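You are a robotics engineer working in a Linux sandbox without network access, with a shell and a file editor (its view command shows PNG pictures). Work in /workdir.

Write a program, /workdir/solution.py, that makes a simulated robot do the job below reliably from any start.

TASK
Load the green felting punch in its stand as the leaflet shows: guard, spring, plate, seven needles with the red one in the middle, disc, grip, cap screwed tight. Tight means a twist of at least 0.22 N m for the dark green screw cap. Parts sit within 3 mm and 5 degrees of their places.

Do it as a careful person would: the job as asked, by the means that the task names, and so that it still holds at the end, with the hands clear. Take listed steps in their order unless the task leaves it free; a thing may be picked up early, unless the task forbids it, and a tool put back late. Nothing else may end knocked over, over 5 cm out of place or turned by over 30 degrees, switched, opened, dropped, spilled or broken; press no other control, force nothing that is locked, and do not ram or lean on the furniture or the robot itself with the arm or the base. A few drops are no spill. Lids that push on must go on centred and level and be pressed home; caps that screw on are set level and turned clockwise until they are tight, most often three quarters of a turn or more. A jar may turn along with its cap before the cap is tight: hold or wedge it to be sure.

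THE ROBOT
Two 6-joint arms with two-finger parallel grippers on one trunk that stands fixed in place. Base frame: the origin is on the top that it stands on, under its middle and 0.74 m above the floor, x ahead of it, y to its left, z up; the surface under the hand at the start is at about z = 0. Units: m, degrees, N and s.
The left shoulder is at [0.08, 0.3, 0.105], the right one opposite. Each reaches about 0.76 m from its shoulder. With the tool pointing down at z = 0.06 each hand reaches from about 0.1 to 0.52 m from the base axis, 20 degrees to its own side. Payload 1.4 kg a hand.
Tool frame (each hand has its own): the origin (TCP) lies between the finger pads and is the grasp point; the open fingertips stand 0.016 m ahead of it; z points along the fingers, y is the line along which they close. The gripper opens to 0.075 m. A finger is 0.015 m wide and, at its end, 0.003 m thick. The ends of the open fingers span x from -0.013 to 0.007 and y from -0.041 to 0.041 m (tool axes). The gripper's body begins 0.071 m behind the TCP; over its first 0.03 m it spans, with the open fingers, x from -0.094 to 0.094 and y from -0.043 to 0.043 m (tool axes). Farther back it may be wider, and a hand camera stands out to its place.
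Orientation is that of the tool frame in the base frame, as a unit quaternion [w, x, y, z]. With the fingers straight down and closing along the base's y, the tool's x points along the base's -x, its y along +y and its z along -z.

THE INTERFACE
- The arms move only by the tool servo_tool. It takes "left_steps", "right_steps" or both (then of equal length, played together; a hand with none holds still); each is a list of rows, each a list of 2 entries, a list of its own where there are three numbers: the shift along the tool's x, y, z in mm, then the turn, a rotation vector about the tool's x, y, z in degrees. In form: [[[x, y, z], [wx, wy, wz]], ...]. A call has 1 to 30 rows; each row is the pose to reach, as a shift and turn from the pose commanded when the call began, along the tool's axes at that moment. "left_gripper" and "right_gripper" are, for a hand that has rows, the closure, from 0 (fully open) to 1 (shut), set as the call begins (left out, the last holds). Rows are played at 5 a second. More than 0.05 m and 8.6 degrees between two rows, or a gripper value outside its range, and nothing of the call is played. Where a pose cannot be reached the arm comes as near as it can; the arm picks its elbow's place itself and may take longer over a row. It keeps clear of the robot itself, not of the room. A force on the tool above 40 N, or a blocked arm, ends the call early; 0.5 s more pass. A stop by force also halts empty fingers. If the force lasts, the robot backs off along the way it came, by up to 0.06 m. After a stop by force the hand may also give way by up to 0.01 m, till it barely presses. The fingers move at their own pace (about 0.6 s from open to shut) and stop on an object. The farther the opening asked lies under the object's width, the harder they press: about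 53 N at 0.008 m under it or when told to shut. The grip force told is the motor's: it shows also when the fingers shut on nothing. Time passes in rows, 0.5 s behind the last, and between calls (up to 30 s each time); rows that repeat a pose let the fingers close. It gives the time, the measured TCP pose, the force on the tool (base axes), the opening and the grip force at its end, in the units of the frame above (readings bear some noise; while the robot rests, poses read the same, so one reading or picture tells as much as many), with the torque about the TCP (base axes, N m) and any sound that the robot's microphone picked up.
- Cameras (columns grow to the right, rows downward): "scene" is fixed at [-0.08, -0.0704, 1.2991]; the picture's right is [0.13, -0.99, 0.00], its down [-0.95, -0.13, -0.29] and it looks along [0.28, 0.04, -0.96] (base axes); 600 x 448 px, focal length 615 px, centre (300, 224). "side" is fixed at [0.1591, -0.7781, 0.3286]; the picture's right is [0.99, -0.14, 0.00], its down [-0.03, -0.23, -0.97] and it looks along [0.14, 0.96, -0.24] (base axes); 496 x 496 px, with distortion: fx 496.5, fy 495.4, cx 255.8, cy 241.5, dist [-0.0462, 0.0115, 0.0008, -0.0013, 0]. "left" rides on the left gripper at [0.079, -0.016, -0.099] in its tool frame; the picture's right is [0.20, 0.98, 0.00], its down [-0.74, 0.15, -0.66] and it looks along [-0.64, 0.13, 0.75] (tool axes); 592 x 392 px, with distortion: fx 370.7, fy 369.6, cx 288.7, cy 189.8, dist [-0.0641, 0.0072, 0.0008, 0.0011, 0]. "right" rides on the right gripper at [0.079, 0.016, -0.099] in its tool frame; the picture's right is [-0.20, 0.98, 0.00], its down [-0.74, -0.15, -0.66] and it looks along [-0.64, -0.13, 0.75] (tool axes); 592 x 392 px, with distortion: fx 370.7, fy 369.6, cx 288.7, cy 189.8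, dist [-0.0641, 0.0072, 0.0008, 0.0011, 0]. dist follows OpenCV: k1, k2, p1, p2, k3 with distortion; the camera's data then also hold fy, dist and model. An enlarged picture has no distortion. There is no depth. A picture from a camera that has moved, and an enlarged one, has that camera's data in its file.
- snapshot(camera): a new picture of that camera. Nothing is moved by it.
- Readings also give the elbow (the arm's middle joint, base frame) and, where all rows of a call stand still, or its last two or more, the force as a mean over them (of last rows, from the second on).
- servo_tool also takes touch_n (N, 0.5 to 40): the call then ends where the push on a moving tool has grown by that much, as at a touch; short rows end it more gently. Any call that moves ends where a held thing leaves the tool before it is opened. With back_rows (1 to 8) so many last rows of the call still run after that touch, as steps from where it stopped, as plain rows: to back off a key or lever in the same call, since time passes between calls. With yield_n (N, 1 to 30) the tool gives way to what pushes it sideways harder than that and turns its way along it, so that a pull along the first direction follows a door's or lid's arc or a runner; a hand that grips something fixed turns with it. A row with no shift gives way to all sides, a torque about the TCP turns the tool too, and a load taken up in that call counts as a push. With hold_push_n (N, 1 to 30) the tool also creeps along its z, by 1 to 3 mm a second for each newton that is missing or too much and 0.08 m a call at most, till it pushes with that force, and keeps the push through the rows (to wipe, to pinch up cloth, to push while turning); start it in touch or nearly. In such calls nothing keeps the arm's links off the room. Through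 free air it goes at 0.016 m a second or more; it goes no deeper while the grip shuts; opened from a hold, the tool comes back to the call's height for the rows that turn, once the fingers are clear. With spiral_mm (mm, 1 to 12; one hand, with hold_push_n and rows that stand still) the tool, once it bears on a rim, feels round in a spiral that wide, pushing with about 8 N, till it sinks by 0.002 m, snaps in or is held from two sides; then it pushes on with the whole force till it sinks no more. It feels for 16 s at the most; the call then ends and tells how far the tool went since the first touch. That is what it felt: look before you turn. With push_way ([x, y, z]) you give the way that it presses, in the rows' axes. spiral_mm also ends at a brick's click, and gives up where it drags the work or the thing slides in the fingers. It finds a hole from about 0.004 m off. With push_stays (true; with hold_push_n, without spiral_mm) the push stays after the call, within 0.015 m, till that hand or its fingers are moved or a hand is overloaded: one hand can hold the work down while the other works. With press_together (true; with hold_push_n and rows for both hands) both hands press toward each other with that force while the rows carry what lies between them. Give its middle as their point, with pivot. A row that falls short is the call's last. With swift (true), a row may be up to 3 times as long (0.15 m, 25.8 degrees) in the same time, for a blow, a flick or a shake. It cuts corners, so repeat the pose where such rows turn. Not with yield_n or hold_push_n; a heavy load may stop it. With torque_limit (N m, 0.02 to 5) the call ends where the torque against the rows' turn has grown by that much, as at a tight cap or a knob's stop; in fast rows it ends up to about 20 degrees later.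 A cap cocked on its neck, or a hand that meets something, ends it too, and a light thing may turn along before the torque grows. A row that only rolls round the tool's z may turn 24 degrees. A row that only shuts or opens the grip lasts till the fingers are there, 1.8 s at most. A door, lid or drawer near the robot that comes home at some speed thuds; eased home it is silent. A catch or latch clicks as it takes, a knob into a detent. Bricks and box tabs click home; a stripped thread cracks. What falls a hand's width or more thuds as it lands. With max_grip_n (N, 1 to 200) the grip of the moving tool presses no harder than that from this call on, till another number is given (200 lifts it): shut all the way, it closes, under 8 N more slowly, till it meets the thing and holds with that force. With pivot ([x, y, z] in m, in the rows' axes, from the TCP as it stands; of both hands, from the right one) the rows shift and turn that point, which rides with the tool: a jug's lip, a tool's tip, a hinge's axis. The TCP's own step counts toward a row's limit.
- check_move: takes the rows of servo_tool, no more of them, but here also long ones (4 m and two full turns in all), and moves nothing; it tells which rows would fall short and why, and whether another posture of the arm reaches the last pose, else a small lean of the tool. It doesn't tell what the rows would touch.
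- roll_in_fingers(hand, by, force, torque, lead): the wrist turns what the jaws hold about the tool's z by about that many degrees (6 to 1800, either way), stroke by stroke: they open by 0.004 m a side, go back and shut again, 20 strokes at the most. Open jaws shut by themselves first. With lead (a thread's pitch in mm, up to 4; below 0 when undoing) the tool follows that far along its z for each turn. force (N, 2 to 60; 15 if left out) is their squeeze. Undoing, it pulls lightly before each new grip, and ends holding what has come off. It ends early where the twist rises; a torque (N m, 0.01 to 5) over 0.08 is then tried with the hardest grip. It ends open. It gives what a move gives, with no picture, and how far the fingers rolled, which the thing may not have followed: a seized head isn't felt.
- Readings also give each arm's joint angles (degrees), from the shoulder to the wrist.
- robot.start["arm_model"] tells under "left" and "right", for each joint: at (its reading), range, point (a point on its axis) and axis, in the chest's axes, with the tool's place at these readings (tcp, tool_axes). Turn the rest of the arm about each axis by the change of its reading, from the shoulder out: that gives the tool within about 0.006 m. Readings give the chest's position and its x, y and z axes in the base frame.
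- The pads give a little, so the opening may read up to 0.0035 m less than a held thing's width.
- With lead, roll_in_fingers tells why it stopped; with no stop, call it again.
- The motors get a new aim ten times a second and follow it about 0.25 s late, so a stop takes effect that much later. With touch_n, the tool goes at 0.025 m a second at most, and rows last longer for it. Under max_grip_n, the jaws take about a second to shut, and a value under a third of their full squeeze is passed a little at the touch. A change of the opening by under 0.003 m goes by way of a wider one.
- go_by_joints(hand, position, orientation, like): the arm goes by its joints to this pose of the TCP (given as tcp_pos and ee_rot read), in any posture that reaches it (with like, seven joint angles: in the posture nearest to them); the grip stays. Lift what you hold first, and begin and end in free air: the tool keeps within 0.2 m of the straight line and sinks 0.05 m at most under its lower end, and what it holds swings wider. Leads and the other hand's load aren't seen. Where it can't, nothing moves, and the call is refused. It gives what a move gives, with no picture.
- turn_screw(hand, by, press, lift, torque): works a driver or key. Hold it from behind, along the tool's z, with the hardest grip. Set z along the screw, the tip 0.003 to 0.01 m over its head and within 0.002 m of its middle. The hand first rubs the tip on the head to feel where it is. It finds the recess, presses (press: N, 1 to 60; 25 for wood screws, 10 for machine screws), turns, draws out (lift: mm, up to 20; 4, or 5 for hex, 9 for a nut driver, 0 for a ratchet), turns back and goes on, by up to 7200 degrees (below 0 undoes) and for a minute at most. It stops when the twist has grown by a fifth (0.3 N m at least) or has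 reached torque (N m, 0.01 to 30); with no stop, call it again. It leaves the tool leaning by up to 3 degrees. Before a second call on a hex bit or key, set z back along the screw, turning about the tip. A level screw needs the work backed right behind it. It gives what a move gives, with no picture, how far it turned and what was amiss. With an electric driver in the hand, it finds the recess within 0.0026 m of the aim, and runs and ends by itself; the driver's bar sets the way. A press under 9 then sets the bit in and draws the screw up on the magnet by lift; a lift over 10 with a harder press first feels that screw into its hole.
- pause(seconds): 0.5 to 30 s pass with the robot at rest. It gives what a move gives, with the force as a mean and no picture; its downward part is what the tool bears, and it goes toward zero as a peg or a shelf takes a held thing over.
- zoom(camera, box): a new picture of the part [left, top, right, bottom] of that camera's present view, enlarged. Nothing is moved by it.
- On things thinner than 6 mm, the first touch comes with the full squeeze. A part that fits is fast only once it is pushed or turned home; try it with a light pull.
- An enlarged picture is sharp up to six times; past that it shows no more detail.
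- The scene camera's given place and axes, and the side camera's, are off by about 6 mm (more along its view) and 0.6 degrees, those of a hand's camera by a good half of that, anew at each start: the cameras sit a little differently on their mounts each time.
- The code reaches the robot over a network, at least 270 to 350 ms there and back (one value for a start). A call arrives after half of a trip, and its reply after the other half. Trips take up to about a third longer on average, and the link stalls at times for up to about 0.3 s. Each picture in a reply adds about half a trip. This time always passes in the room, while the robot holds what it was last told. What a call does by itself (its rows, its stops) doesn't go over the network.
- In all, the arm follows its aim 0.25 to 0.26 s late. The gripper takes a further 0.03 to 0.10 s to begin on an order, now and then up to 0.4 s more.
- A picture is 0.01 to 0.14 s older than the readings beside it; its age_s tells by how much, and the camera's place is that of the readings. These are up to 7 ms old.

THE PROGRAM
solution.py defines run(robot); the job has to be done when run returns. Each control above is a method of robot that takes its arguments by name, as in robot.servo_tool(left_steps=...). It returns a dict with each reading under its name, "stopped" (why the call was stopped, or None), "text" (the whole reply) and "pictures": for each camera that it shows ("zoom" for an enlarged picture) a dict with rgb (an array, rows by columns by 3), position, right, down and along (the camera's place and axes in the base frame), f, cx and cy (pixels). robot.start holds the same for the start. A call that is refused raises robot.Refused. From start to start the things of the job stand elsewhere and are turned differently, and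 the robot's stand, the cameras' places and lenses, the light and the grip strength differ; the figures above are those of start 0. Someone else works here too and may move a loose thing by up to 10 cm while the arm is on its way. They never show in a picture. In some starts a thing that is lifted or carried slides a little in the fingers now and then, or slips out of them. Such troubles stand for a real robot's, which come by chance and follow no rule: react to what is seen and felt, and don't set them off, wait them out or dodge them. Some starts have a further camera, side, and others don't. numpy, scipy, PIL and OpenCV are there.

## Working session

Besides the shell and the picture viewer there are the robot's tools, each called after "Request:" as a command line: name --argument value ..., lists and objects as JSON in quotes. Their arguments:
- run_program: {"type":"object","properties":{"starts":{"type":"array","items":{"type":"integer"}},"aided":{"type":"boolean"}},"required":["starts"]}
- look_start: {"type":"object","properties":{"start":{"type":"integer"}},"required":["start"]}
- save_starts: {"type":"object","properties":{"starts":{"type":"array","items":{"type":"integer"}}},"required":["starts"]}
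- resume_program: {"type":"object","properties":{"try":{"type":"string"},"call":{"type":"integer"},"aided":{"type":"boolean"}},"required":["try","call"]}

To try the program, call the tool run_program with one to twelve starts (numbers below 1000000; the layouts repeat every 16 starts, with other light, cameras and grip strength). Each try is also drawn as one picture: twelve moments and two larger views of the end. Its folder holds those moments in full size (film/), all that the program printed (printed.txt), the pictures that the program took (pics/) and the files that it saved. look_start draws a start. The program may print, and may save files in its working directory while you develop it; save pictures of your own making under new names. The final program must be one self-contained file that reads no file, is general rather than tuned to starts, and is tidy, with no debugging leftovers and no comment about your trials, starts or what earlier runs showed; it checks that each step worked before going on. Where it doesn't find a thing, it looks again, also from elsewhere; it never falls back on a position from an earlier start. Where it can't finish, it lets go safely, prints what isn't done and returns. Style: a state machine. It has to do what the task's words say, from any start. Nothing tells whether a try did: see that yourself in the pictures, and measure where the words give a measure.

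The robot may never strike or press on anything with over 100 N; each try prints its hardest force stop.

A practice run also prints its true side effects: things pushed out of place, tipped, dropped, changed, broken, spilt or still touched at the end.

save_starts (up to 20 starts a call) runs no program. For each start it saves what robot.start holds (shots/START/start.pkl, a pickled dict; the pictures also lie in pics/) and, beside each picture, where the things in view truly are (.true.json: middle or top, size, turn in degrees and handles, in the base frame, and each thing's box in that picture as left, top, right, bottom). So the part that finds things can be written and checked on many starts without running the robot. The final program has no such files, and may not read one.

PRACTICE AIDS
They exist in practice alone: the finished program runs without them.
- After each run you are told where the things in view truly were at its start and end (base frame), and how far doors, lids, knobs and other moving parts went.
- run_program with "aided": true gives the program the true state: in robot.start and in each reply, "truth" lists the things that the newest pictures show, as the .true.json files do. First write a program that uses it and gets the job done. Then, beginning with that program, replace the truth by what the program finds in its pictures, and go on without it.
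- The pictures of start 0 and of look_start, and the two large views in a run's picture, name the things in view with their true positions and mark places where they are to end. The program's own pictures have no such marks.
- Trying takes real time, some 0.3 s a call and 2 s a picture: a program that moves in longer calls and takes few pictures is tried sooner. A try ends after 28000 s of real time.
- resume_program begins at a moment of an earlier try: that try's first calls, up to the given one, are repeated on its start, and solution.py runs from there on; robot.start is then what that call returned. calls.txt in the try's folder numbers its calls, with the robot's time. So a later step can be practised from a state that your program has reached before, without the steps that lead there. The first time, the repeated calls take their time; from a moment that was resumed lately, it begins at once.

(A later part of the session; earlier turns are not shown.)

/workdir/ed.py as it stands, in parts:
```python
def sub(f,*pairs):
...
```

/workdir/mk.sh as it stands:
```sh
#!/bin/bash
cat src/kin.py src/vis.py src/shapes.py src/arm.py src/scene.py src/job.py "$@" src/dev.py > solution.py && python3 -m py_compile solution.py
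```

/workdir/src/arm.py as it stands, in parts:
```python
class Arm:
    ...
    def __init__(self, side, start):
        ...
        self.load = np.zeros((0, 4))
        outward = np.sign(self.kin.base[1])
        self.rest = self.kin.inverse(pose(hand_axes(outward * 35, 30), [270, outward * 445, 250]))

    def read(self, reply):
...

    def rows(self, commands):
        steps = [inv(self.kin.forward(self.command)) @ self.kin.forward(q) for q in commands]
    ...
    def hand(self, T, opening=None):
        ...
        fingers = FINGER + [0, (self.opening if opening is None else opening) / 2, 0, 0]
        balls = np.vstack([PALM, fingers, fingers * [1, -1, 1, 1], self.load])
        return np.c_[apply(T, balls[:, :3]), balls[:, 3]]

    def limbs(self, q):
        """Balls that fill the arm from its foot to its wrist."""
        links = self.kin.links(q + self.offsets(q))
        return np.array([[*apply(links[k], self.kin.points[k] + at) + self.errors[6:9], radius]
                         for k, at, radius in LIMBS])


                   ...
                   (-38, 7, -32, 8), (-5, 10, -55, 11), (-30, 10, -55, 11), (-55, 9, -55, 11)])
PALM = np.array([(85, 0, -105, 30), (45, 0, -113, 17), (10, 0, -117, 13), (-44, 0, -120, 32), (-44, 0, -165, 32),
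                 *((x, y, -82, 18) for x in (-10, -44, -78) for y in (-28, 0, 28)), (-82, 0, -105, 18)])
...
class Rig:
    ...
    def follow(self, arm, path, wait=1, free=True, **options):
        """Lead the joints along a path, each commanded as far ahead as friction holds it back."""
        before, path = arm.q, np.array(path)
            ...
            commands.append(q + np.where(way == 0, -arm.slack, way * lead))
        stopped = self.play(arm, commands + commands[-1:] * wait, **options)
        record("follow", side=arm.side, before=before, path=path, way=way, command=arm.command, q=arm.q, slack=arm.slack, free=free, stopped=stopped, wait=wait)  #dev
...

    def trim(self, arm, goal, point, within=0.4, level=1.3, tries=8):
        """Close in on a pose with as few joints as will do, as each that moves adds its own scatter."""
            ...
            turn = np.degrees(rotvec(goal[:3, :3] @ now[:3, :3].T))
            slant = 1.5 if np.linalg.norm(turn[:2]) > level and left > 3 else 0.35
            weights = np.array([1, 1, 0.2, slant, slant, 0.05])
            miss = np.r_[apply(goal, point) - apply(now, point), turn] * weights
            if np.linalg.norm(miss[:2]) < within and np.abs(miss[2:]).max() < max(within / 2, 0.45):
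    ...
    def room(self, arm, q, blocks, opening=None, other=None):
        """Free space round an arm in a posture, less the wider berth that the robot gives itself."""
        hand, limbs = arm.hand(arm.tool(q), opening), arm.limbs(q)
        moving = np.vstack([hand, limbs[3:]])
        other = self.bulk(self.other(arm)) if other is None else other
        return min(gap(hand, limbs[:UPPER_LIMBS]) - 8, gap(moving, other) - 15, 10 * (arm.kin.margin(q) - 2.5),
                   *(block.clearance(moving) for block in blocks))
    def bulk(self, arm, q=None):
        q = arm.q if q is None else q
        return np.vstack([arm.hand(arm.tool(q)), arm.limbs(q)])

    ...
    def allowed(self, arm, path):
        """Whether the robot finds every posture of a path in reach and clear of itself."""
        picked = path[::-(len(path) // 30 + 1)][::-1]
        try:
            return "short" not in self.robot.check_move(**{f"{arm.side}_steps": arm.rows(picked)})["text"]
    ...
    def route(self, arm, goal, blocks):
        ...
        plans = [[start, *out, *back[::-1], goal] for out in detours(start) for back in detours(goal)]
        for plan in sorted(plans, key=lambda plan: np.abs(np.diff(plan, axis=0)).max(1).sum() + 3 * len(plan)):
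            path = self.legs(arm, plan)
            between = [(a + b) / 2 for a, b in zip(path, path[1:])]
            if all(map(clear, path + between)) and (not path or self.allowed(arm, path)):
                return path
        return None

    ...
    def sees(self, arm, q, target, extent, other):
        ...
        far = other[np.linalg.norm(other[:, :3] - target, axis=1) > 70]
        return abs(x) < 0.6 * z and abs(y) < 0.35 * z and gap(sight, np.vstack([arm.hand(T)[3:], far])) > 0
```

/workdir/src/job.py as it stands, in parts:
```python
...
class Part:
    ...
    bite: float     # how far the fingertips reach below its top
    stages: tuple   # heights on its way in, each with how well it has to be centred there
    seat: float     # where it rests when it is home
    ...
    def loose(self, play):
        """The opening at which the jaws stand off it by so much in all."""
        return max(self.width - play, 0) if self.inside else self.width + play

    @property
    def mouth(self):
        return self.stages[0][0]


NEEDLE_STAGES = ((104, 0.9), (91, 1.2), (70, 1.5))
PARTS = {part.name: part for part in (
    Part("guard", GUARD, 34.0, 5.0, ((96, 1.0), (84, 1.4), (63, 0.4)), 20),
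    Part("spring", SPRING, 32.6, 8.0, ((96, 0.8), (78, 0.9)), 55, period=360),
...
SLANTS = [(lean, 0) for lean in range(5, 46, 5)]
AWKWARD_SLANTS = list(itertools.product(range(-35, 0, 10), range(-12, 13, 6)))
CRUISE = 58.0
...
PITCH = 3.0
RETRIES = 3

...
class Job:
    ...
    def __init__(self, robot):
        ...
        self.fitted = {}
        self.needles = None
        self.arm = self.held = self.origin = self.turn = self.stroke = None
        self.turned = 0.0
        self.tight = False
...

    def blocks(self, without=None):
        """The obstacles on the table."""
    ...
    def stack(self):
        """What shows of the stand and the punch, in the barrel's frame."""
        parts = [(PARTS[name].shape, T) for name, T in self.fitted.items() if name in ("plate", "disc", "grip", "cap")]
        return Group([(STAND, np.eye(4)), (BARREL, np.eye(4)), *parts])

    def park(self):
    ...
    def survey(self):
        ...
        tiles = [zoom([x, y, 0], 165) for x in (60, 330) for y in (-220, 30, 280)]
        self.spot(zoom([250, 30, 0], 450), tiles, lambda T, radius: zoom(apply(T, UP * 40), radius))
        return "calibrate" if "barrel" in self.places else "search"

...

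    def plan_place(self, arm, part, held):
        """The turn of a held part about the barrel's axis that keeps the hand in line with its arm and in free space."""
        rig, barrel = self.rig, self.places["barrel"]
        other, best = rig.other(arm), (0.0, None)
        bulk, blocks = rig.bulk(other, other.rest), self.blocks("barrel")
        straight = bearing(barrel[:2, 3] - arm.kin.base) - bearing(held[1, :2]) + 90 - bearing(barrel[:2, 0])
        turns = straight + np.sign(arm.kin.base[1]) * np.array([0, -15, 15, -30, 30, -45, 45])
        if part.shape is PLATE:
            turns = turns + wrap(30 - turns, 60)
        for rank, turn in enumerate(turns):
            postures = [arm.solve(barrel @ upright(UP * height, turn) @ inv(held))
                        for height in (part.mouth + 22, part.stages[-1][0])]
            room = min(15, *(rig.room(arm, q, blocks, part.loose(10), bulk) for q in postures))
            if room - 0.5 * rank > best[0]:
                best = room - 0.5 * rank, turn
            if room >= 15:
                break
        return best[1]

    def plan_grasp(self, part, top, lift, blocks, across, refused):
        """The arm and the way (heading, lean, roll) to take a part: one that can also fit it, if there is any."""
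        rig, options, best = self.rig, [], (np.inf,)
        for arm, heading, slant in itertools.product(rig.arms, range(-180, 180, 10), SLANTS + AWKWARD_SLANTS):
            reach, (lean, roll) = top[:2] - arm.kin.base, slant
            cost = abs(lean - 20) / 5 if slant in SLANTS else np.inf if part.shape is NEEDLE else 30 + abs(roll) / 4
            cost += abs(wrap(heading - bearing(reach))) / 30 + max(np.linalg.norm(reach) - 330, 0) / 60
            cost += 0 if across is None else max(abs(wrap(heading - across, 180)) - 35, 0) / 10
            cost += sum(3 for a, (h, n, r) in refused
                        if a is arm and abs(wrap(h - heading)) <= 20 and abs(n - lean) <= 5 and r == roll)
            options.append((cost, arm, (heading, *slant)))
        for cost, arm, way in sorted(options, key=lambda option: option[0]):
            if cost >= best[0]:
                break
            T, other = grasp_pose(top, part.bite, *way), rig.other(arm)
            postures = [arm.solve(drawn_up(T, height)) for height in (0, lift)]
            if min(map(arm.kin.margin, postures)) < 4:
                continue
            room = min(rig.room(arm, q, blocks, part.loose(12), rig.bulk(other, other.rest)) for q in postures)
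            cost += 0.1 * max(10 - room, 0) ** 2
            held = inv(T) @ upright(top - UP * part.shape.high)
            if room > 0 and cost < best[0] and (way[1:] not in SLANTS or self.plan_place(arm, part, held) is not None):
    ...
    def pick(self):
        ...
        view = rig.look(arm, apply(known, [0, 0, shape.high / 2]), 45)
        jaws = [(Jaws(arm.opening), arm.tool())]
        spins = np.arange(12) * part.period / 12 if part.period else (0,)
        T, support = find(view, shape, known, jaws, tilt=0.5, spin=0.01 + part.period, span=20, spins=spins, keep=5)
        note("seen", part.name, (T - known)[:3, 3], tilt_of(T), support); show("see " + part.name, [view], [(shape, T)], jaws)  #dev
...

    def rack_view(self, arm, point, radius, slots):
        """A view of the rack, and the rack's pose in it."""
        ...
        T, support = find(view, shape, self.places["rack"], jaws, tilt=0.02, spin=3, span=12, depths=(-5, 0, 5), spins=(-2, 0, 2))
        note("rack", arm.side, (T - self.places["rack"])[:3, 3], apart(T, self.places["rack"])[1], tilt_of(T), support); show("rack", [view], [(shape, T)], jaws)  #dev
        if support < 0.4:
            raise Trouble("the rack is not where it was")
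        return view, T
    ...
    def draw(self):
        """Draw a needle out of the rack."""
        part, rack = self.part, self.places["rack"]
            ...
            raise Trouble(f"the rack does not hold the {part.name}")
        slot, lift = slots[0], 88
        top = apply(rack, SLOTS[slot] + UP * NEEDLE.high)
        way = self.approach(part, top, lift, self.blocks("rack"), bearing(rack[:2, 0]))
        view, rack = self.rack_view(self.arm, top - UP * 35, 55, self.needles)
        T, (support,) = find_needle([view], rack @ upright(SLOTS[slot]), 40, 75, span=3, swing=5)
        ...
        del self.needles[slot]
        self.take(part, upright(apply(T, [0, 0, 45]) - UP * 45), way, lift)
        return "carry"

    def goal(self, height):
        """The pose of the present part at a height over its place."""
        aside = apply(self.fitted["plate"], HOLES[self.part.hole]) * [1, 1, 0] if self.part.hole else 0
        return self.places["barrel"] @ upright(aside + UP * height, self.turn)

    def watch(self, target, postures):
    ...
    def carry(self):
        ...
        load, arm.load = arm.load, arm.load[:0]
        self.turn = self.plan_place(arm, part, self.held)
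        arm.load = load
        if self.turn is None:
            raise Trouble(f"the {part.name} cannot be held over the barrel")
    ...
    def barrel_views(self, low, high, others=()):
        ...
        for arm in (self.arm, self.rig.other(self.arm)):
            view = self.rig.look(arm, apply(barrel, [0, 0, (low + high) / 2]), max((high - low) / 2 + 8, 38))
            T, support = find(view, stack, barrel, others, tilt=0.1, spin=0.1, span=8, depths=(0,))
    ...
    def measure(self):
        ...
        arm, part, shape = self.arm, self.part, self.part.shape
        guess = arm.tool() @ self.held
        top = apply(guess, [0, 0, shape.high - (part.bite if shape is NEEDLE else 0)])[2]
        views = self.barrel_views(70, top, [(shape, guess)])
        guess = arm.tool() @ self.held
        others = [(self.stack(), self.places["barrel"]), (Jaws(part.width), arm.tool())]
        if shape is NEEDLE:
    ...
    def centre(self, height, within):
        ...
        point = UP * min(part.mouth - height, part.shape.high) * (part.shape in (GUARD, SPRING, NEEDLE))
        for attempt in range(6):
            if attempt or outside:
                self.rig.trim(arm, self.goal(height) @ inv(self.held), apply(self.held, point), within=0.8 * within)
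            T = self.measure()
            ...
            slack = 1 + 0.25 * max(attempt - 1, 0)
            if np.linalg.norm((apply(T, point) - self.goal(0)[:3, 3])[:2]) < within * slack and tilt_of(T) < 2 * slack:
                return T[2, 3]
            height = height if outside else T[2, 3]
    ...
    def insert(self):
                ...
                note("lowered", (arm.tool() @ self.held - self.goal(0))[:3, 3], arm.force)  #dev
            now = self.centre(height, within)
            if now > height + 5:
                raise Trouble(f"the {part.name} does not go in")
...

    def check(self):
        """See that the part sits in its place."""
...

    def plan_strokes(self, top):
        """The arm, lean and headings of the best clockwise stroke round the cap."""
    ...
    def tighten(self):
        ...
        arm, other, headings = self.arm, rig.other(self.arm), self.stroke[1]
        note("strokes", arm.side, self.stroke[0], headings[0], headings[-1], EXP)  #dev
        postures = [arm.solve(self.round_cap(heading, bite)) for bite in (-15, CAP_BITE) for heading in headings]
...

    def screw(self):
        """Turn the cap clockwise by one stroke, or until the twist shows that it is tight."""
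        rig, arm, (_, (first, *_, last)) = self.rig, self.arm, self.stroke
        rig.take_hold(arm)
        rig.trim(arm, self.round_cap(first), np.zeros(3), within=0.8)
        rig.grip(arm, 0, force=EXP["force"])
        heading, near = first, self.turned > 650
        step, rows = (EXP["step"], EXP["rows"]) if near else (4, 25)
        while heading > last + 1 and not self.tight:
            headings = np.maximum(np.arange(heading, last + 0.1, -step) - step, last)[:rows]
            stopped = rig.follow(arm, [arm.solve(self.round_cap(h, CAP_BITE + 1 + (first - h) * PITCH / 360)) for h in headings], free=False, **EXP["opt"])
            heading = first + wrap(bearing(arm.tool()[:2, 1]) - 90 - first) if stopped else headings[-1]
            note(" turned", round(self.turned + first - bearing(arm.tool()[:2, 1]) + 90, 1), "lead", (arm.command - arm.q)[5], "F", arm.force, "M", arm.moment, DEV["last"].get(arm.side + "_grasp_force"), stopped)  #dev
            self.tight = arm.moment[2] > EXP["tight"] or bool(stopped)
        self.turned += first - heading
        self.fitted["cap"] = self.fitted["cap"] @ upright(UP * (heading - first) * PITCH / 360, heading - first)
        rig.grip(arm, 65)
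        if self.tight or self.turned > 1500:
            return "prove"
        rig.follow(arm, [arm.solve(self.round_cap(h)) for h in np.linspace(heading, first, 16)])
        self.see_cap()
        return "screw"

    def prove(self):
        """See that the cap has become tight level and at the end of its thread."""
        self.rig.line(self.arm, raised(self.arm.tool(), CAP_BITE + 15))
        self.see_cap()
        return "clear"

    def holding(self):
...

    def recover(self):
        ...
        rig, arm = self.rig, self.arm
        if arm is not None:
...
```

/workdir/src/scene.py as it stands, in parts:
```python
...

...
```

View /workdir/v/g.jpg

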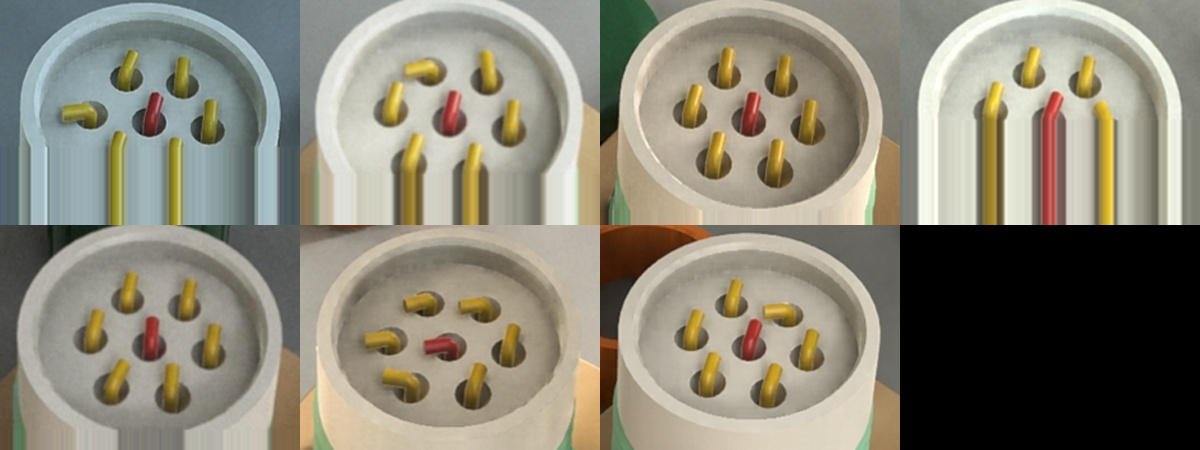

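```bash
cd /workdir && sed -n 279,290p src/job.py && python3 - <<'E'
from ed import *
sub('src/shapes.py',('''STAND = Box''','''PLAIN_CAP = Domed(24.5, 43.7, 6.7, [circle(24.3, 0, 120)], [((24.5, 2), (24.5, 36), 12)])
STAND = Box'''))
f='src/arm.py'
sub(f,
('''        outward = np.sign(self.kin.base[1])
''','''        outward = np.sign(self.kin.base[1])
        self.palm = np.vstack([CAMERA * [1, -outward, 1, 1], PALM])
'''),
('np.vstack([PALM, fingers','np.vstack([self.palm, fingers'),
('''    def limbs(self, q):
        """Balls that fill the arm from its foot to its wrist."""
        links = self.kin.links(q + self.offsets(q))
        return np.array([[*apply(links[k], self.kin.points[k] + at) + self.errors[6:9], radius]
                         for k, at, radius in LIMBS])
''','''    def limbs(self, q, errors):
        """Balls that fill the arm from its foot to its wrist."""
        links = self.kin.links(q + self.offsets(q, errors))
        return np.array([[*apply(links[k], self.kin.points[k] + at) + errors[6:9], radius] for k, at, radius in LIMBS])
'''),
('PALM = np.array([(85, 0, -105, 30), (45,','CAMERA = np.array([(75, 17, -104, 20), (77, 19, -124, 20)])\nPALM = np.array([(45,'),
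('arm.hand(T)[3:]','arm.hand(T)[4:]'),
('''        hand, limbs = arm.hand(arm.tool(q), opening), arm.limbs(q)
        moving = np.vstack([hand, limbs[3:]])
        other = self.bulk(self.other(arm)) if other is None else other
        return min(gap(hand, limbs[:UPPER_LIMBS]) - 8, gap''','''        moving = np.vstack([arm.hand(arm.tool(q), opening), arm.limbs(q, arm.errors)[3:]])
        own = gap(arm.hand(arm.kin.forward(q), opening), arm.limbs(q, 0 * arm.errors)[:UPPER_LIMBS])
        other = self.bulk(self.other(arm)) if other is None else other
        return min(own - 8, gap'''),
('arm.hand(arm.tool(q)), arm.limbs(q)])','arm.hand(arm.tool(q)), arm.limbs(q, arm.errors)])'),
('''    def rows(self, commands):''','''    def lead(self, path):
        """Commands that run ahead of a path as far as friction holds each joint back, and the joints' last ways."""
        way, mark, commands = np.zeros(6), self.q + self.slack, []
        for q in path:
            turned = np.abs(q - mark) > 0.03
            way, mark = np.where(turned, np.sign(q - mark), way), np.where(turned, q, mark)
            lead = np.where(way > 0, self.lag[1], self.lag[0]) * self.strain(q) + self.PLAY
            commands.append(q + np.where(way == 0, -self.slack, way * lead))
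        return commands, way

    def rows(self, commands):'''),
('''        picked = path[::-(len(path) // 30 + 1)][::-1]
''','''        picked = arm.lead(path)[0][::-(len(path) // 30 + 1)][::-1]
'''),
('''        for plan in sorted(plans, key''','''        refusals = 0
        for plan in sorted(plans, key'''),
('''            if all(map(clear, path + between)) and (not path or self.allowed(arm, path)):
                return path
''','''            if refusals < 5 and all(map(clear, path + between)):
                if not path or self.allowed(arm, path):
                    return path
                refusals += 1
'''),
('within=0.4, level=1.3, tries=8):','within=0.4, turned=(1.3, 1.3, 9.0), tries=8):'),
('''            slant = 1.5 if np.linalg.norm(turn[:2]) > level and left > 3 else 0.35
            weights = np.array([1, 1, 0.2, slant, slant, 0.05])
''','''            askew = np.linalg.norm(turn / turned) > 1 and left > 3
            weights = np.r_[1, 1, 0.2, (2.0 if askew else 0.45) / np.array(turned)]
'''))
between(f,'''        """Lead the joints along a path, each''','''        stopped = self.play(arm, commands + commands''','''        """Lead the joints along a path, and learn from a free move how far they trail."""
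        before, (commands, way) = arm.q, arm.lead(path)
''')
f='src/job.py'
sub(f,
('''        return max(self.width - play, 0) if self.inside else self.width + play
''','''        return max(self.width - play, 0) if self.inside else self.width + play

    def fills(self, opening):
        """Whether jaws that press with this opening hold it."""
        low, high = (-6, SPREAD - 0.7) if self.inside else (-4, 2)
        return max(self.width + low, 0.35) < opening < self.width + high
'''),
('Part("guard", GUARD, 34.0, 5.0, ((96, 1.0), (84, 1.4), (63, 0.4)), 20)','Part("guard", GUARD, 14.5, 7.0, ((96, 1.0), (62, 0.6), (48, None)), 20, inside=True)'),
('heights on its way in, each with how well it has to be centred there','heights on its way in, each with how well it has to be centred there, if it is in sight'),
('RETRIES = 3','SPREAD = 5.0\nSQUEEZE = 25.0\nTIGHT = 0.48\nCAP_HOME = 80.0\nRETRIES = 5'),
('range(-35, 0, 10), range(-12, 13, 6)','range(-40, 0, 5), range(-12, 13, 6)'),
('''        self.arm = self.held = self.origin = self.turn = self.stroke = None
''','''        self.tried = collections.defaultdict(list)
        self.arm = self.held = self.turn = self.caught = self.stroke = None
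        self.troubles = collections.Counter()
        self.failed = None
'''),
('''        parts = [(PARTS[name].shape, T) for name, T in self.fitted.items() if name in ("plate", "disc", "grip", "cap")]
        return Group([(STAND, np.eye(4)), (BARREL, np.eye(4)), *parts])
''','''        shown = {"plate": PLATE, "disc": DISC, "grip": GRIP, "cap": PLAIN_CAP}
        parts = [(shown[name], T) for name, T in self.fitted.items() if name in shown]
        return Group([(STAND, np.eye(4)), (BARREL, np.eye(4)), *parts])

    def screens(self, without):
        """The shapes that may hide a thing from a camera, with their poses."""
        shapes = {"barrel": self.stack(), "rack": RACK, "cap": CAP, "plate": PLATE}
        return [*((Jaws(arm.opening), arm.tool()) for arm in self.rig.arms),
                *((shapes[name], T) for name, T in self.places.items() if name in shapes and name != without)]
'''))
between(f,'    def plan_place(','    def rack_view(','''    def plan_place(self, arm, part, held):
        """The room that a hand has at best with a held part over the barrel, and the part's turn that gives it."""
        rig, barrel = self.rig, self.places["barrel"]
        other, options = rig.other(arm), []
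        bulk, blocks = rig.bulk(other, other.rest), self.blocks("barrel")
        straight = bearing(barrel[:2, 3] - arm.kin.base) - bearing(held[1, :2]) + 90 - bearing(barrel[:2, 0])
        turns = straight + np.sign(arm.kin.base[1]) * np.array([0, -15, 15, -30, 30, -45, 45])
        if part.shape is PLATE:
            turns = turns + wrap(30 - turns, 60)
        for rank, turn in enumerate(turns):
            postures = [arm.solve(barrel @ upright(self.aside(part) + UP * height, turn) @ inv(held))
                        for height in (part.mouth + 20, part.stages[-1][0])]
            room = min(15, *(min(rig.room(arm, q, blocks, part.loose(10), bulk), arm.kin.margin(q)) for q in postures))
            options.append((room - 0.5 * rank, turn))
            if room >= 15:
                break
        return max(options)

    def plan_grasp(self, part, top, lift, blocks, across):
        """The arm and the way (heading, lean, roll) to take a part: one that can also fit it, if there is any."""
        rig, options, best = self.rig, [], (np.inf,)
        for arm, heading, slant in itertools.product(rig.arms, range(-180, 180, 10), SLANTS + AWKWARD_SLANTS):
            reach, (lean, roll) = top[:2] - arm.kin.base, slant
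            cost = abs(lean - 20) / 5 if slant in SLANTS else np.inf if part.shape is NEEDLE else 14 + abs(roll) / 4
            cost += abs(wrap(heading - bearing(reach))) / 30 + max(np.linalg.norm(reach) - 330, 0) / 60
            cost += 0 if across is None else max(abs(wrap(heading - across, 180)) - 35, 0) / 10
            cost += sum(3 for side, (h, n, r) in self.tried[part.name]
                        if side == arm.side and abs(wrap(h - heading)) <= 20 and abs(n - lean) <= 5 and r == roll)
            options.append((cost, arm, (heading, *slant)))
        for cost, arm, way in sorted(options, key=lambda option: option[0]):
            if cost >= best[0]:
                break
            T, other = grasp_pose(top, part.bite, *way), rig.other(arm)
            postures = [arm.solve(drawn_up(T, height)) for height in (0, lift)]
            margin = min(map(arm.kin.margin, postures))
            if margin < 4:
                continue
            room = min(rig.room(arm, q, blocks, part.loose(12), rig.bulk(other, other.rest)) for q in postures)
            sight = np.linspace([*(drawn_up(T, CRUISE - 10) @ arm.mount)[:3, 3], 0], [*top, 8], 12)
            cost += 0.1 * max(10 - room, 0) ** 2 + 0.02 * max(12 - margin, 0) ** 2
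            cost += 2 * any(block.clearance(sight) < 0 for block in blocks)
            if room > 0 and cost < best[0] and way[1:] in SLANTS:
                room = self.plan_place(arm, part, inv(T) @ upright(top - UP * part.shape.high))[0] - 3
                cost += 0.03 * max(12 - room, 0) ** 2
            if room > 0 and cost < best[0]:
                best = cost, arm, way
        if len(best) == 1:
            raise Trouble(f"no hand can take the {part.name}")
        note("grasp plan", part.name, best[0], best[1].side, best[2])  #dev
        return best[1:]

    def approach(self, part, top, lift, blocks, across=None):
        """Bring an open hand over a part, in another way if one was tried before. Returns the way to take it."""
        rig = self.rig
        for _ in range(8):
            arm, way = self.plan_grasp(part, top, lift, blocks, across)
            self.tried[part.name].append((arm.side, way))
            grasp, other = grasp_pose(top, part.bite, *way), rig.other(arm)
            hover = drawn_up(grasp, part.bite + max(20, CRUISE - top[2]))
            postures = [arm.solve(T) for T in (hover, drawn_up(grasp, -3), drawn_up(grasp, lift))]
            if min(gap(rig.bulk(arm, q)[:-len(LIMBS) + 1], rig.bulk(other)) for q in postures) < 55:
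                rig.travel(other, other.rest, self.blocks())
            rig.grip(arm, part.loose(12))
            self.arm = arm
            if rig.try_travel(arm, postures[0], self.blocks()) and rig.allowed(arm, postures):
                return way
        raise Trouble(f"the robot is in its own way at the {part.name}")

    def take(self, part, T, way, lift):
        """Close the hand on a part that stands at T, and lift it."""
        rig, arm, shape = self.rig, self.arm, part.shape
        grasp = grasp_pose(apply(T, [0, 0, shape.high]), part.bite, *way)
        over = drawn_up(grasp, part.bite + 5)
        rig.line(arm, over, pace=6)
        rig.trim(arm, over, FINGERTIP[0], within=1.5, turned=(2, 2, 9))
        if rig.line(arm, grasp, pace=4, free=False):
            raise Trouble(f"the fingers do not get down to the {part.name}")
        rig.trim(arm, grasp, FINGERTIP[0], within=0.7 if shape is NEEDLE else 1.0, tries=3)
        note("at grasp", (inv(grasp) @ arm.tool())[:3, 3], np.degrees(rotvec((inv(grasp) @ arm.tool())[:3, :3])))  #dev
        self.held = inv(arm.tool()) @ T
        self.held[1, 3] -= apply(self.held, UP * shape.high)[1]
        rig.grip(arm, part.width + SPREAD if part.inside else 0, force=SQUEEZE)
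        note("gripped", arm.opening)  #dev
        if not part.fills(arm.opening):
            raise Trouble(f"the jaws have not got hold of the {part.name}")
        arm.load = balls_round(shape, self.held)
        self.places.pop(part.name, None)
        rig.line(arm, drawn_up(arm.tool(), lift), pace=4 if shape is NEEDLE else 10)

    def pick(self):
        """Take a loose part from the table."""
        rig, part = self.rig, self.part
        shape, known = part.shape, self.places[part.name]
        way = self.approach(part, apply(known, [0, 0, shape.high]), CRUISE, self.blocks(part.name))
        arm, screens = self.arm, self.screens(part.name)
        view = rig.look(arm, apply(known, [0, 0, shape.high / 2]), 45)
        spins = np.arange(12) * part.period / 12 if part.period else (0,)
        T, support = find(view, shape, known, screens, tilt=0.5, spin=0.01 + part.period, span=20, spins=spins, keep=5)
        note("seen", part.name, (T - known)[:3, 3], tilt_of(T), support); show("see " + part.name, [view], [(shape, T)], screens)  #dev
        if support < 0.42:
            raise Trouble(f"the {part.name} is not where it was")
        if support > 0.55 and shape is not SPRING:
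            in_hand = inv(arm.tool()) @ T
            arm.learn(T, pose(levelled(T), known[:3, 3]), shape.high, doubt=3.0)
            T = arm.tool() @ in_hand
            foot = T[:3, 3]
        else:
            foot = standing(view, T, shape.high)[:3, 3]
        self.take(part, pose(levelled(T), foot), way, CRUISE)
        return "carry" if way[1:] in SLANTS else "set_down"

    def set_down(self):
        """Stand the held part on a free spot, from where it can be taken in a better way."""
        rig, arm, part, blocks, options = self.rig, self.arm, self.part, self.blocks("table"), []
        for x, y, swerve in itertools.product(range(150, 331, 20), range(-360, 361, 20), (0, -25, 25)):
            reach = [x, y] - arm.kin.base
            if 190 < np.linalg.norm(reach) < 330:
                T = upright([x, y, 2], bearing(reach) + swerve + 90 - bearing(self.held[1, :2])) @ inv(self.held)
                space = min(block.clearance(np.array([[x, y, 0, part.shape.radius]])) for block in blocks)
                if space > 20 and y > CLOTHES and arm.kin.margin(arm.solve(raised(T, CRUISE))) > 5:
                    room = rig.room(arm, arm.solve(T), blocks, part.loose(12))
                    options.append((min(room, space / 2, 20) - abs(swerve) / 30, T, [x, y, 0]))
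        if not options:
            raise Trouble(f"there is no free spot for the {part.name}")
        _, T, spot = max(options, key=lambda option: option[0])
        note("set down", spot)  #dev
        rig.travel(arm, arm.solve(raised(T, CRUISE)), self.blocks())
        rig.line(arm, T, pace=5, free=False)
        self.let_go(CRUISE + part.shape.high)
        if part.shape is NEEDLE:
            return "clear"
        self.places[part.name] = upright(spot)
        self.tried.pop(part.name)
        return "clear" if self.hopeless else "pick"

    def let_go(self, height):
        """Free the part from the jaws and lift the fingertips to a height."""
        rig, arm = self.rig, self.arm
        rig.grip(arm, self.part.loose(8))
        arm.load = arm.load[:0]
        rig.line(arm, drawn_up(arm.tool(), height - apply(arm.tool(), FINGERTIP)[:, 2].min()), pace=8)

''')
E
python3 mont.py v/g.jpg 2 1 shots/10/pics/000_scene.png shots/1/pics/000_scene.png
```

```text
        """Close the hand on a part that stands at T, and lift it."""
        rig, arm, shape = self.rig, self.arm, part.shape
        grasp = grasp_pose(apply(T, [0, 0, shape.high]), part.bite, *way)
        over = drawn_up(grasp, part.bite + 5)
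        rig.line(arm, over, pace=6)
        rig.trim(arm, over, FINGERTIP[0], within=1.5)
        rig.line(arm, drawn_up(arm.tool(), (grasp - arm.tool())[2, 3]), pace=3, free=False)
        if (arm.tool() - grasp)[2, 3] > 4:
            raise Trouble(f"the fingers do not get down beside the {part.name}")
        rig.trim(arm, grasp, FINGERTIP[0], within=0.7 if shape is NEEDLE else 1.0)
        note("at grasp", (inv(grasp) @ arm.tool())[:3, 3])  #dev
        self.held = inv(arm.tool()) @ T
```

View /workdir/v/g.jpg

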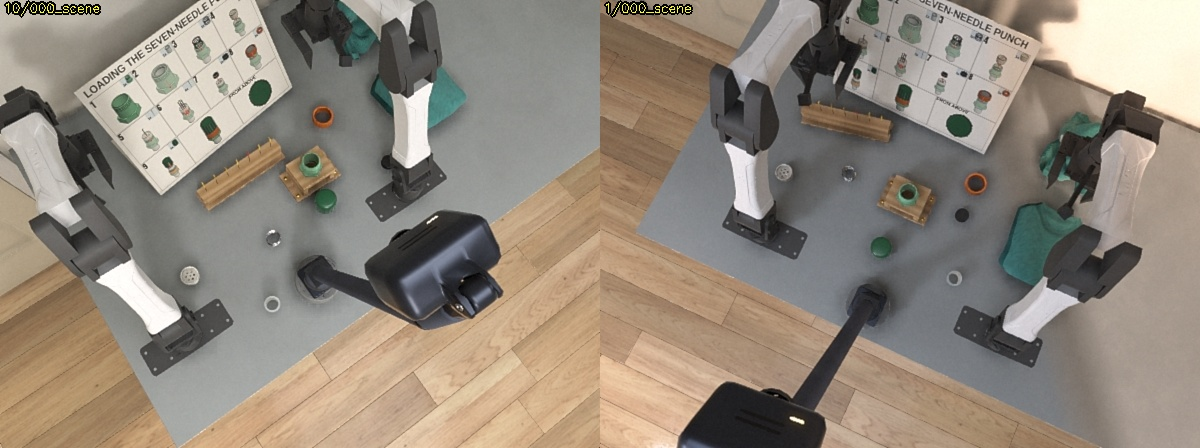

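```bash
cd /workdir && python3 - <<'E'
from ed import *
sub('src/scene.py',('''def standing(view''','''def bare_spots(view):
    """The points of the table round which a view shows nothing coloured."""
    plan = Plan(view, 0, colour_cast([view]))
    coloured = cv2.dilate(np.abs(cv2.blur(plan.tone[..., 1], (9, 9))), np.ones((91, 91))) > 0.1
    return np.argwhere(~coloured[::20, ::20]) * 20 + plan.corner[:2]


def standing(view'''))
f='src/job.py'
sub(f,
('''        rig.trim(arm, over, FINGERTIP[0], within=1.5, turned=(2, 2, 9))
        if rig.line(arm, grasp, pace=4, free=False):
            raise Trouble(f"the fingers do not get down to the {part.name}")
        rig.trim(arm, grasp, FINGERTIP[0], within=0.7 if shape is NEEDLE else 1.0, tries=3)
''','''        rig.trim(arm, over, FINGERTIP[0], within=1.5)
        rig.line(arm, drawn_up(arm.tool(), (grasp - arm.tool())[2, 3]), pace=3, free=False)
        if (arm.tool() - grasp)[2, 3] > 4:
            raise Trouble(f"the fingers do not get down to the {part.name}")
        rig.trim(arm, grasp, FINGERTIP[0], within=0.7 if shape is NEEDLE else 1.0, turned=(2.5, 2.5, 9))
'''),
('''        self.spot(zoom([250, 30, 0], 450), tiles, lambda T, radius: zoom(apply(T, UP * 40), radius))
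''','''        overview = zoom([250, 30, 0], 450)
        self.spot(overview, tiles, lambda T, radius: zoom(apply(T, UP * 40), radius))
        self.bare = bare_spots(overview)
'''),
('''        self.needles = None
        self.tried''','''        self.bare = self.needles = None
        self.tried'''),
('for x, y, swerve in itertools.product(range(150, 331, 20), range(-360, 361, 20), (0, -25, 25)):','for (x, y), swerve in itertools.product(self.bare, (0, -25, 25)):'),
('if 190 < np.linalg.norm(reach) < 330:','if 170 < np.linalg.norm(reach) < 330 and x > 60 and abs(y) < 300:'),
('space > 20 and y > CLOTHES and','space > 20 and'),
('''    def blocks(self, without=None):''','''    @property
    def hopeless(self):
        return self.troubles[self.part] > RETRIES

    def blocks(self, without=None):'''),
('''        jaws = [(Jaws(arm.opening), arm.tool())]
        T, support = find(view, shape, self.places["rack"], jaws, tilt=0.02, spin=3, span=12, depths=(-5, 0, 5), spins=(-2, 0, 2))
''','''        T, support = find(view, shape, self.places["rack"], self.screens("rack"), tilt=0.02, spin=3, span=12,
                          depths=(-5, 0, 5), spins=(-2, 0, 2))
'''),
('show("rack", [view], [(shape, T)], jaws)','show("rack", [view], [(shape, T)], self.screens("rack"))'),
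('''        self.take(part, upright(apply(T, [0, 0, 45]) - UP * 45), way, lift)
        return "carry"

    def goal(self, height):
        """The pose of the present part at a height over its place."""
        aside = apply(self.fitted["plate"], HOLES[self.part.hole]) * [1, 1, 0] if self.part.hole else 0
        return self.places["barrel"] @ upright(aside + UP * height, self.turn)
''','''        self.take(part, upright(apply(T, [0, 0, 45]) - UP * 45), way, TRIAL_LIFT)
        with contextlib.suppress(Trouble):
            after = self.rack_view(arm, top - UP * 40, 55, self.needles)[1]
            note("after lift", apply(after, SLOTS[slot]) - apply(rack, SLOTS[slot]), arm.opening)  #dev
            if np.linalg.norm(apply(after, SLOTS[slot]) - apply(rack, SLOTS[slot])) < 9:
                return "draw_out"
        self.rig.line(arm, raised(arm.tool(), -TRIAL_LIFT), pace=3, free=False)
        self.let_go(top[2] + 15)
        raise Trouble("the rack has come up with the needle")

    def draw_out(self):
        """Lift a needle that slides freely in its slot clear of the rack."""
        self.rig.line(self.arm, raised(self.arm.tool(), NEEDLE_LIFT - TRIAL_LIFT), pace=6)
        return "carry"

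    def aside(self, part):
        """How far a part's place lies off the barrel's axis."""
        return apply(self.fitted["plate"], HOLES[part.hole]) * [1, 1, 0] if part.hole else np.zeros(3)

    def goal(self, height):
        """The pose of the present part at a height over its place."""
        return self.places["barrel"] @ upright(self.aside(self.part) + UP * height, self.turn)
'''),
('''        """Draw a needle out of the rack."""''','''        """Take a needle in the rack, draw it half out, and see that the rack stays down."""'''),
('slot, lift = slots[0], 88','slot = slots[0]'),
('''        way = self.approach(part, top, lift, self.blocks("rack"), bearing(rack[:2, 0]))
        view, rack = self.rack_view(self.arm,''','''        way = self.approach(part, top, NEEDLE_LIFT, self.blocks("rack"), bearing(rack[:2, 0]))
        arm = self.arm
        view, rack = self.rack_view(arm,'''),
('SPREAD = 5.0','TRIAL_LIFT = 24.0\nNEEDLE_LIFT = 88.0\nSPREAD = 5.0'),
('''        self.turn = self.plan_place(arm, part, self.held)
        arm.load = load
        if self.turn is None:''','''        room, self.turn = self.plan_place(arm, part, self.held)
        arm.load = load
        note("place room", room)  #dev
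        if not self.holding():
            raise Trouble(f"the {part.name} has slipped out of the hand")
        if room < -8:'''),
('max((high - low) / 2 + 8, 38))','max((high - low) / 2 + 8, 46 if "disc" in self.fitted else 38))'),
('            if support < 0.4:\n                show("lost"','            if support < min(0.24 + 0.025 * np.linalg.norm(shift), 0.4):\n                show("lost"'),
('(Jaws(part.width), arm.tool())]','(Jaws(arm.opening if part.inside else part.width), arm.tool())]'),
('''        guess = arm.tool() @ self.held
        top = apply''','''        if not self.holding():
            raise Trouble(f"the {part.name} has slipped out of the hand")
        guess = arm.tool() @ self.held
        top = apply'''),
('''apply(self.held, point), within=0.8 * within)''','''apply(self.held, point), 0.8 * within, turned)'''),
('''        for attempt in range(6):
            if attempt or outside:''','''        turned = np.array([1.3, 1.3, 1.2 if part.shape is PLATE else 12.0])
        for attempt in range(6):
            if attempt or outside:'''),
('''            if np.linalg.norm((apply(T, point) - self.goal(0)[:3, 3])[:2]) < within * slack and tilt_of(T) < 2 * slack:
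''','''            askew = apart(T, self.goal(0))[1] if part.shape is PLATE else tilt_of(T)
            if np.linalg.norm((apply(T, point) - self.goal(0)[:3, 3])[:2]) < within * slack and askew < 2 * slack:
'''),
('''            now = self.centre(height, within)
            if now > height + 5:''','''            now = self.centre(height, within) if within else (arm.tool() @ self.held)[2, 3]
            if now > height + 5:'''),
)
between(f,'    def check(self):','    def plan_strokes(','''    def find_released(self, views):
        """The pose of a round part that was let go, home or caught on its way there; None if it does not show."""
        part, screens, found = self.part, self.screens(self.part.name), []
        spins = {SPRING: np.arange(0, 360, 15), CAP: np.arange(0, 22.5, 2.8), PLATE: np.arange(-20, 21, 4)}.get(part.shape, [0])
        snags = np.arange(part.mouth - 4, max(part.seat + 3, 84 - part.shape.high), -2)
        for height in [*snags, part.seat][:len(snags) + (part.shape is not GUARD)]:
            tilts = [np.zeros(3)] if height == part.seat else [np.zeros(3), *circle(0.09, 0, 6)[0]]
            trials = [moved(self.goal(height) @ upright([0, 0, 0], spin), np.r_[0, 0, 0, tilt],
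                            self.goal(height + part.shape.high)[:3, 3]) for tilt in tilts for spin in spins]
            T, support = fit(views, part.shape, best_match(views, part.shape, trials, screens), screens,
                             shift=1, tilt=2, spin=0.01 + part.period)
            found.append((np.mean(support) + 0.2 * (height == part.seat), T))
        note("  hypotheses", np.array([s for s, _ in found]))  #dev
        support, T = max(found, key=lambda item: item[0])
        return T if support > 0.53 else None

    def find_released_needle(self, views):
        """The pose of a needle that was let go, by the paint on its head; None if it does not show."""
        seat, rim = self.goal(self.part.seat), apply(self.places["barrel"], circle(18.6, 105)[0])

        def paint(points):
            return np.array([warmth(view.sample(view.project(apply(seat, points))))
                             - np.median(warmth(view.sample(view.project(rim)))) for view in views])

        lifts = np.arange(3, 52)
        lifts = lifts[paint(np.outer(NEEDLE.high + lifts, UP)).min(0) > 0.2]
        note("  paint", paint(HEAD).max(1), lifts)  #dev
        if len(lifts) > 7:
            return raised(seat, lifts.max())
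        return seat if paint(HEAD).max(1).mean() > 0.13 else None

    def check(self):
        """See that the part sits in its place. The guard does when it has dropped out of sight."""
        rig, arm, part, barrel = self.rig, self.arm, self.part, self.places["barrel"]
        seat, target = self.goal(part.seat), apply(barrel, UP * 95)
        radial = bearing(target[:2] - arm.kin.base)
        for swerve in (0, -25, 25):
            if swerve:
                q = rig.vantage(arm, [target], lambda b, e, d: abs(b - radial - swerve) / 20 + abs(e - 50) / 10 + d / 80,
                                self.blocks(), rig.bulk(rig.other(arm)))
                rig.travel(arm, q, self.blocks())
            views = self.barrel_views(65, max(part.seat + part.shape.high, 110), [(part.shape, seat)])
            T = self.find_released_needle(views) if part.shape is NEEDLE else self.find_released(views)
            T = seat if T is None and part.shape is GUARD and self.failed != "insert" else T
            show("placed " + part.name, views, [(part.shape, seat if T is None else T)], [(BARREL, barrel)])  #dev
            if T is not None:
                break
        else:
            raise Trouble(f"the {part.name} is not in the punch")
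        note("placed", part.name, (T - self.goal(0))[:3, 3], tilt_of(T), apart(T, seat)[1], true_place(part, self))  #dev
        if T[2, 3] > part.seat + 2.2 or (apart(T, seat)[1] if part.shape is PLATE else tilt_of(T)) > 4:
            self.caught = T
            return "retake"
        self.fitted[part.name] = upright((inv(barrel) @ seat)[:3, 3], bearing((inv(barrel) @ T)[:2, 0]))
        return "choose"

    def retake(self):
        """Lift a part that has not gone home off the punch again."""
        part, axes = self.part, self.arm.tool()[:3, :3]
        self.troubles[part] += 1
        if self.hopeless:
            return "clear"
        self.rig.grip(self.arm, part.loose(12))
        way = bearing(axes[:2, 1]) - 90, 180 - tilt_of(axes)
        self.take(part, self.caught, way, part.mouth + 17 - self.caught[2, 3])
        return "carry"

''')
between(f,'    def screw(self):',None,'''    def screw(self):
        """Turn the cap clockwise by one stroke, near the end of its thread bit by bit until the twist is enough."""
        rig, arm, (_, (first, *_, last)) = self.rig, self.arm, self.stroke
        rig.take_hold(arm)
        rig.trim(arm, self.round_cap(first), np.zeros(3), within=0.8)
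        rig.grip(arm, 0, force=SQUEEZE + 5)
        if not PARTS["cap"].fills(arm.opening):
            raise Trouble("the jaws have not got hold of the cap")
        heading, twist = first, 0.0
        while heading > last and twist < TIGHT:
            free_turn = min(FREE_TURN - self.turned, (self.fitted["cap"][2, 3] - CAP_HOME) * 360 / PITCH + heading - first)
            turn = min(max(free_turn, 5), heading - last)
            headings = np.linspace(heading, heading - turn, int(turn / 4) + 2)[1:]
            heading, self.turned = heading - turn, self.turned + turn
            if stopped := rig.follow(arm, [arm.solve(self.round_cap(h, CAP_BITE + 1 + (first - h) * PITCH / 360))
                                           for h in headings], free=False):
                raise Trouble(f"the {arm.side} arm was stopped: {stopped}")
            twist = arm.moment[2]
            note(" turned", self.turned, heading - bearing(arm.tool()[:2, 1]) + 90, "F", arm.force, "M", arm.moment, arm.opening)  #dev
        self.fitted["cap"] = self.fitted["cap"] @ upright(UP * (heading - first) * PITCH / 360, heading - first)
        rig.grip(arm, 65)
        if twist >= TIGHT or self.turned > FREE_TURN + 720:
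            self.tight = twist >= TIGHT
            return "prove"
        rig.follow(arm, [arm.solve(self.round_cap(h)) for h in np.linspace(heading, first, 16)])
        self.see_cap()
        return "screw"

    def prove(self):
        """See that the cap has become tight at the end of its thread, and not by catching on the way."""
        self.rig.line(self.arm, raised(self.arm.tool(), CAP_BITE + 15))
        if self.see_cap()[2, 3] > CAP_HOME + 2.5:
            self.tight = False
            raise Trouble("the cap has not come down")
        return "clear"

    def holding(self):
        return self.arm is not None and len(self.arm.load) > 0 and self.part.fills(self.arm.opening)

    def recover(self):
        """Lift the hand clear after a trouble; go on with what it still holds, or else look afresh."""
        rig, arm = self.rig, self.arm
        if arm is not None:
            if not self.holding():
                arm.load = arm.load[:0]
                rig.grip(arm, (self.part or PARTS["cap"]).loose(12))
            with contextlib.suppress(Trouble):
                for _ in range(12):
                    if min(block.clearance(arm.hand(arm.tool())) for block in self.blocks()) < 8:
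                        rig.line(arm, raised(arm.tool(), 15), pace=4)
        if self.holding():
            stuck = self.troubles[self.part] % 2 == 0 and self.part.shape is not NEEDLE
            return "set_down" if stuck or self.hopeless or self.failed == "set_down" else "carry"
        if self.hopeless or self.tight:
            return "clear"
        return "check" if self.failed in ("insert", "retake") else "survey"

    def clear(self):
        self.park()


def run(robot):
    job = Job(robot)
    job = resumed(job, robot)  #dev
    while job.state:
        if checkpoint(job): break  #dev
        try:
            job.state = getattr(job, job.state)()
        except (Trouble, robot.Refused) as trouble:
            note("TROUBLE", job.state, trouble)  #dev
            job.troubles[job.part] += 1
            job.failed, job.state = job.state, "recover" if job.troubles[job.part] < RETRIES + 4 else None
    left = [name for name in PARTS if name not in job.fitted] + ["tightening the cap"] * (not job.tight)
    if left:
        print("Not done:", ", ".join(left))
''')
sub(f,('CAP_HOME = 80.0','CAP_HOME = 80.0\nFREE_TURN = 960.0'),(', headings[-1], EXP)',', headings[-1])'))
E
grep -n "self.failed" src/job.py
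```

```text
89:        self.failed = None
620:            T = seat if T is None and part.shape is GUARD and self.failed != "insert" else T
746:            return "set_down" if stuck or self.hopeless or self.failed == "set_down" else "carry"
749:        return "check" if self.failed in ("insert", "retake") else "survey"
```

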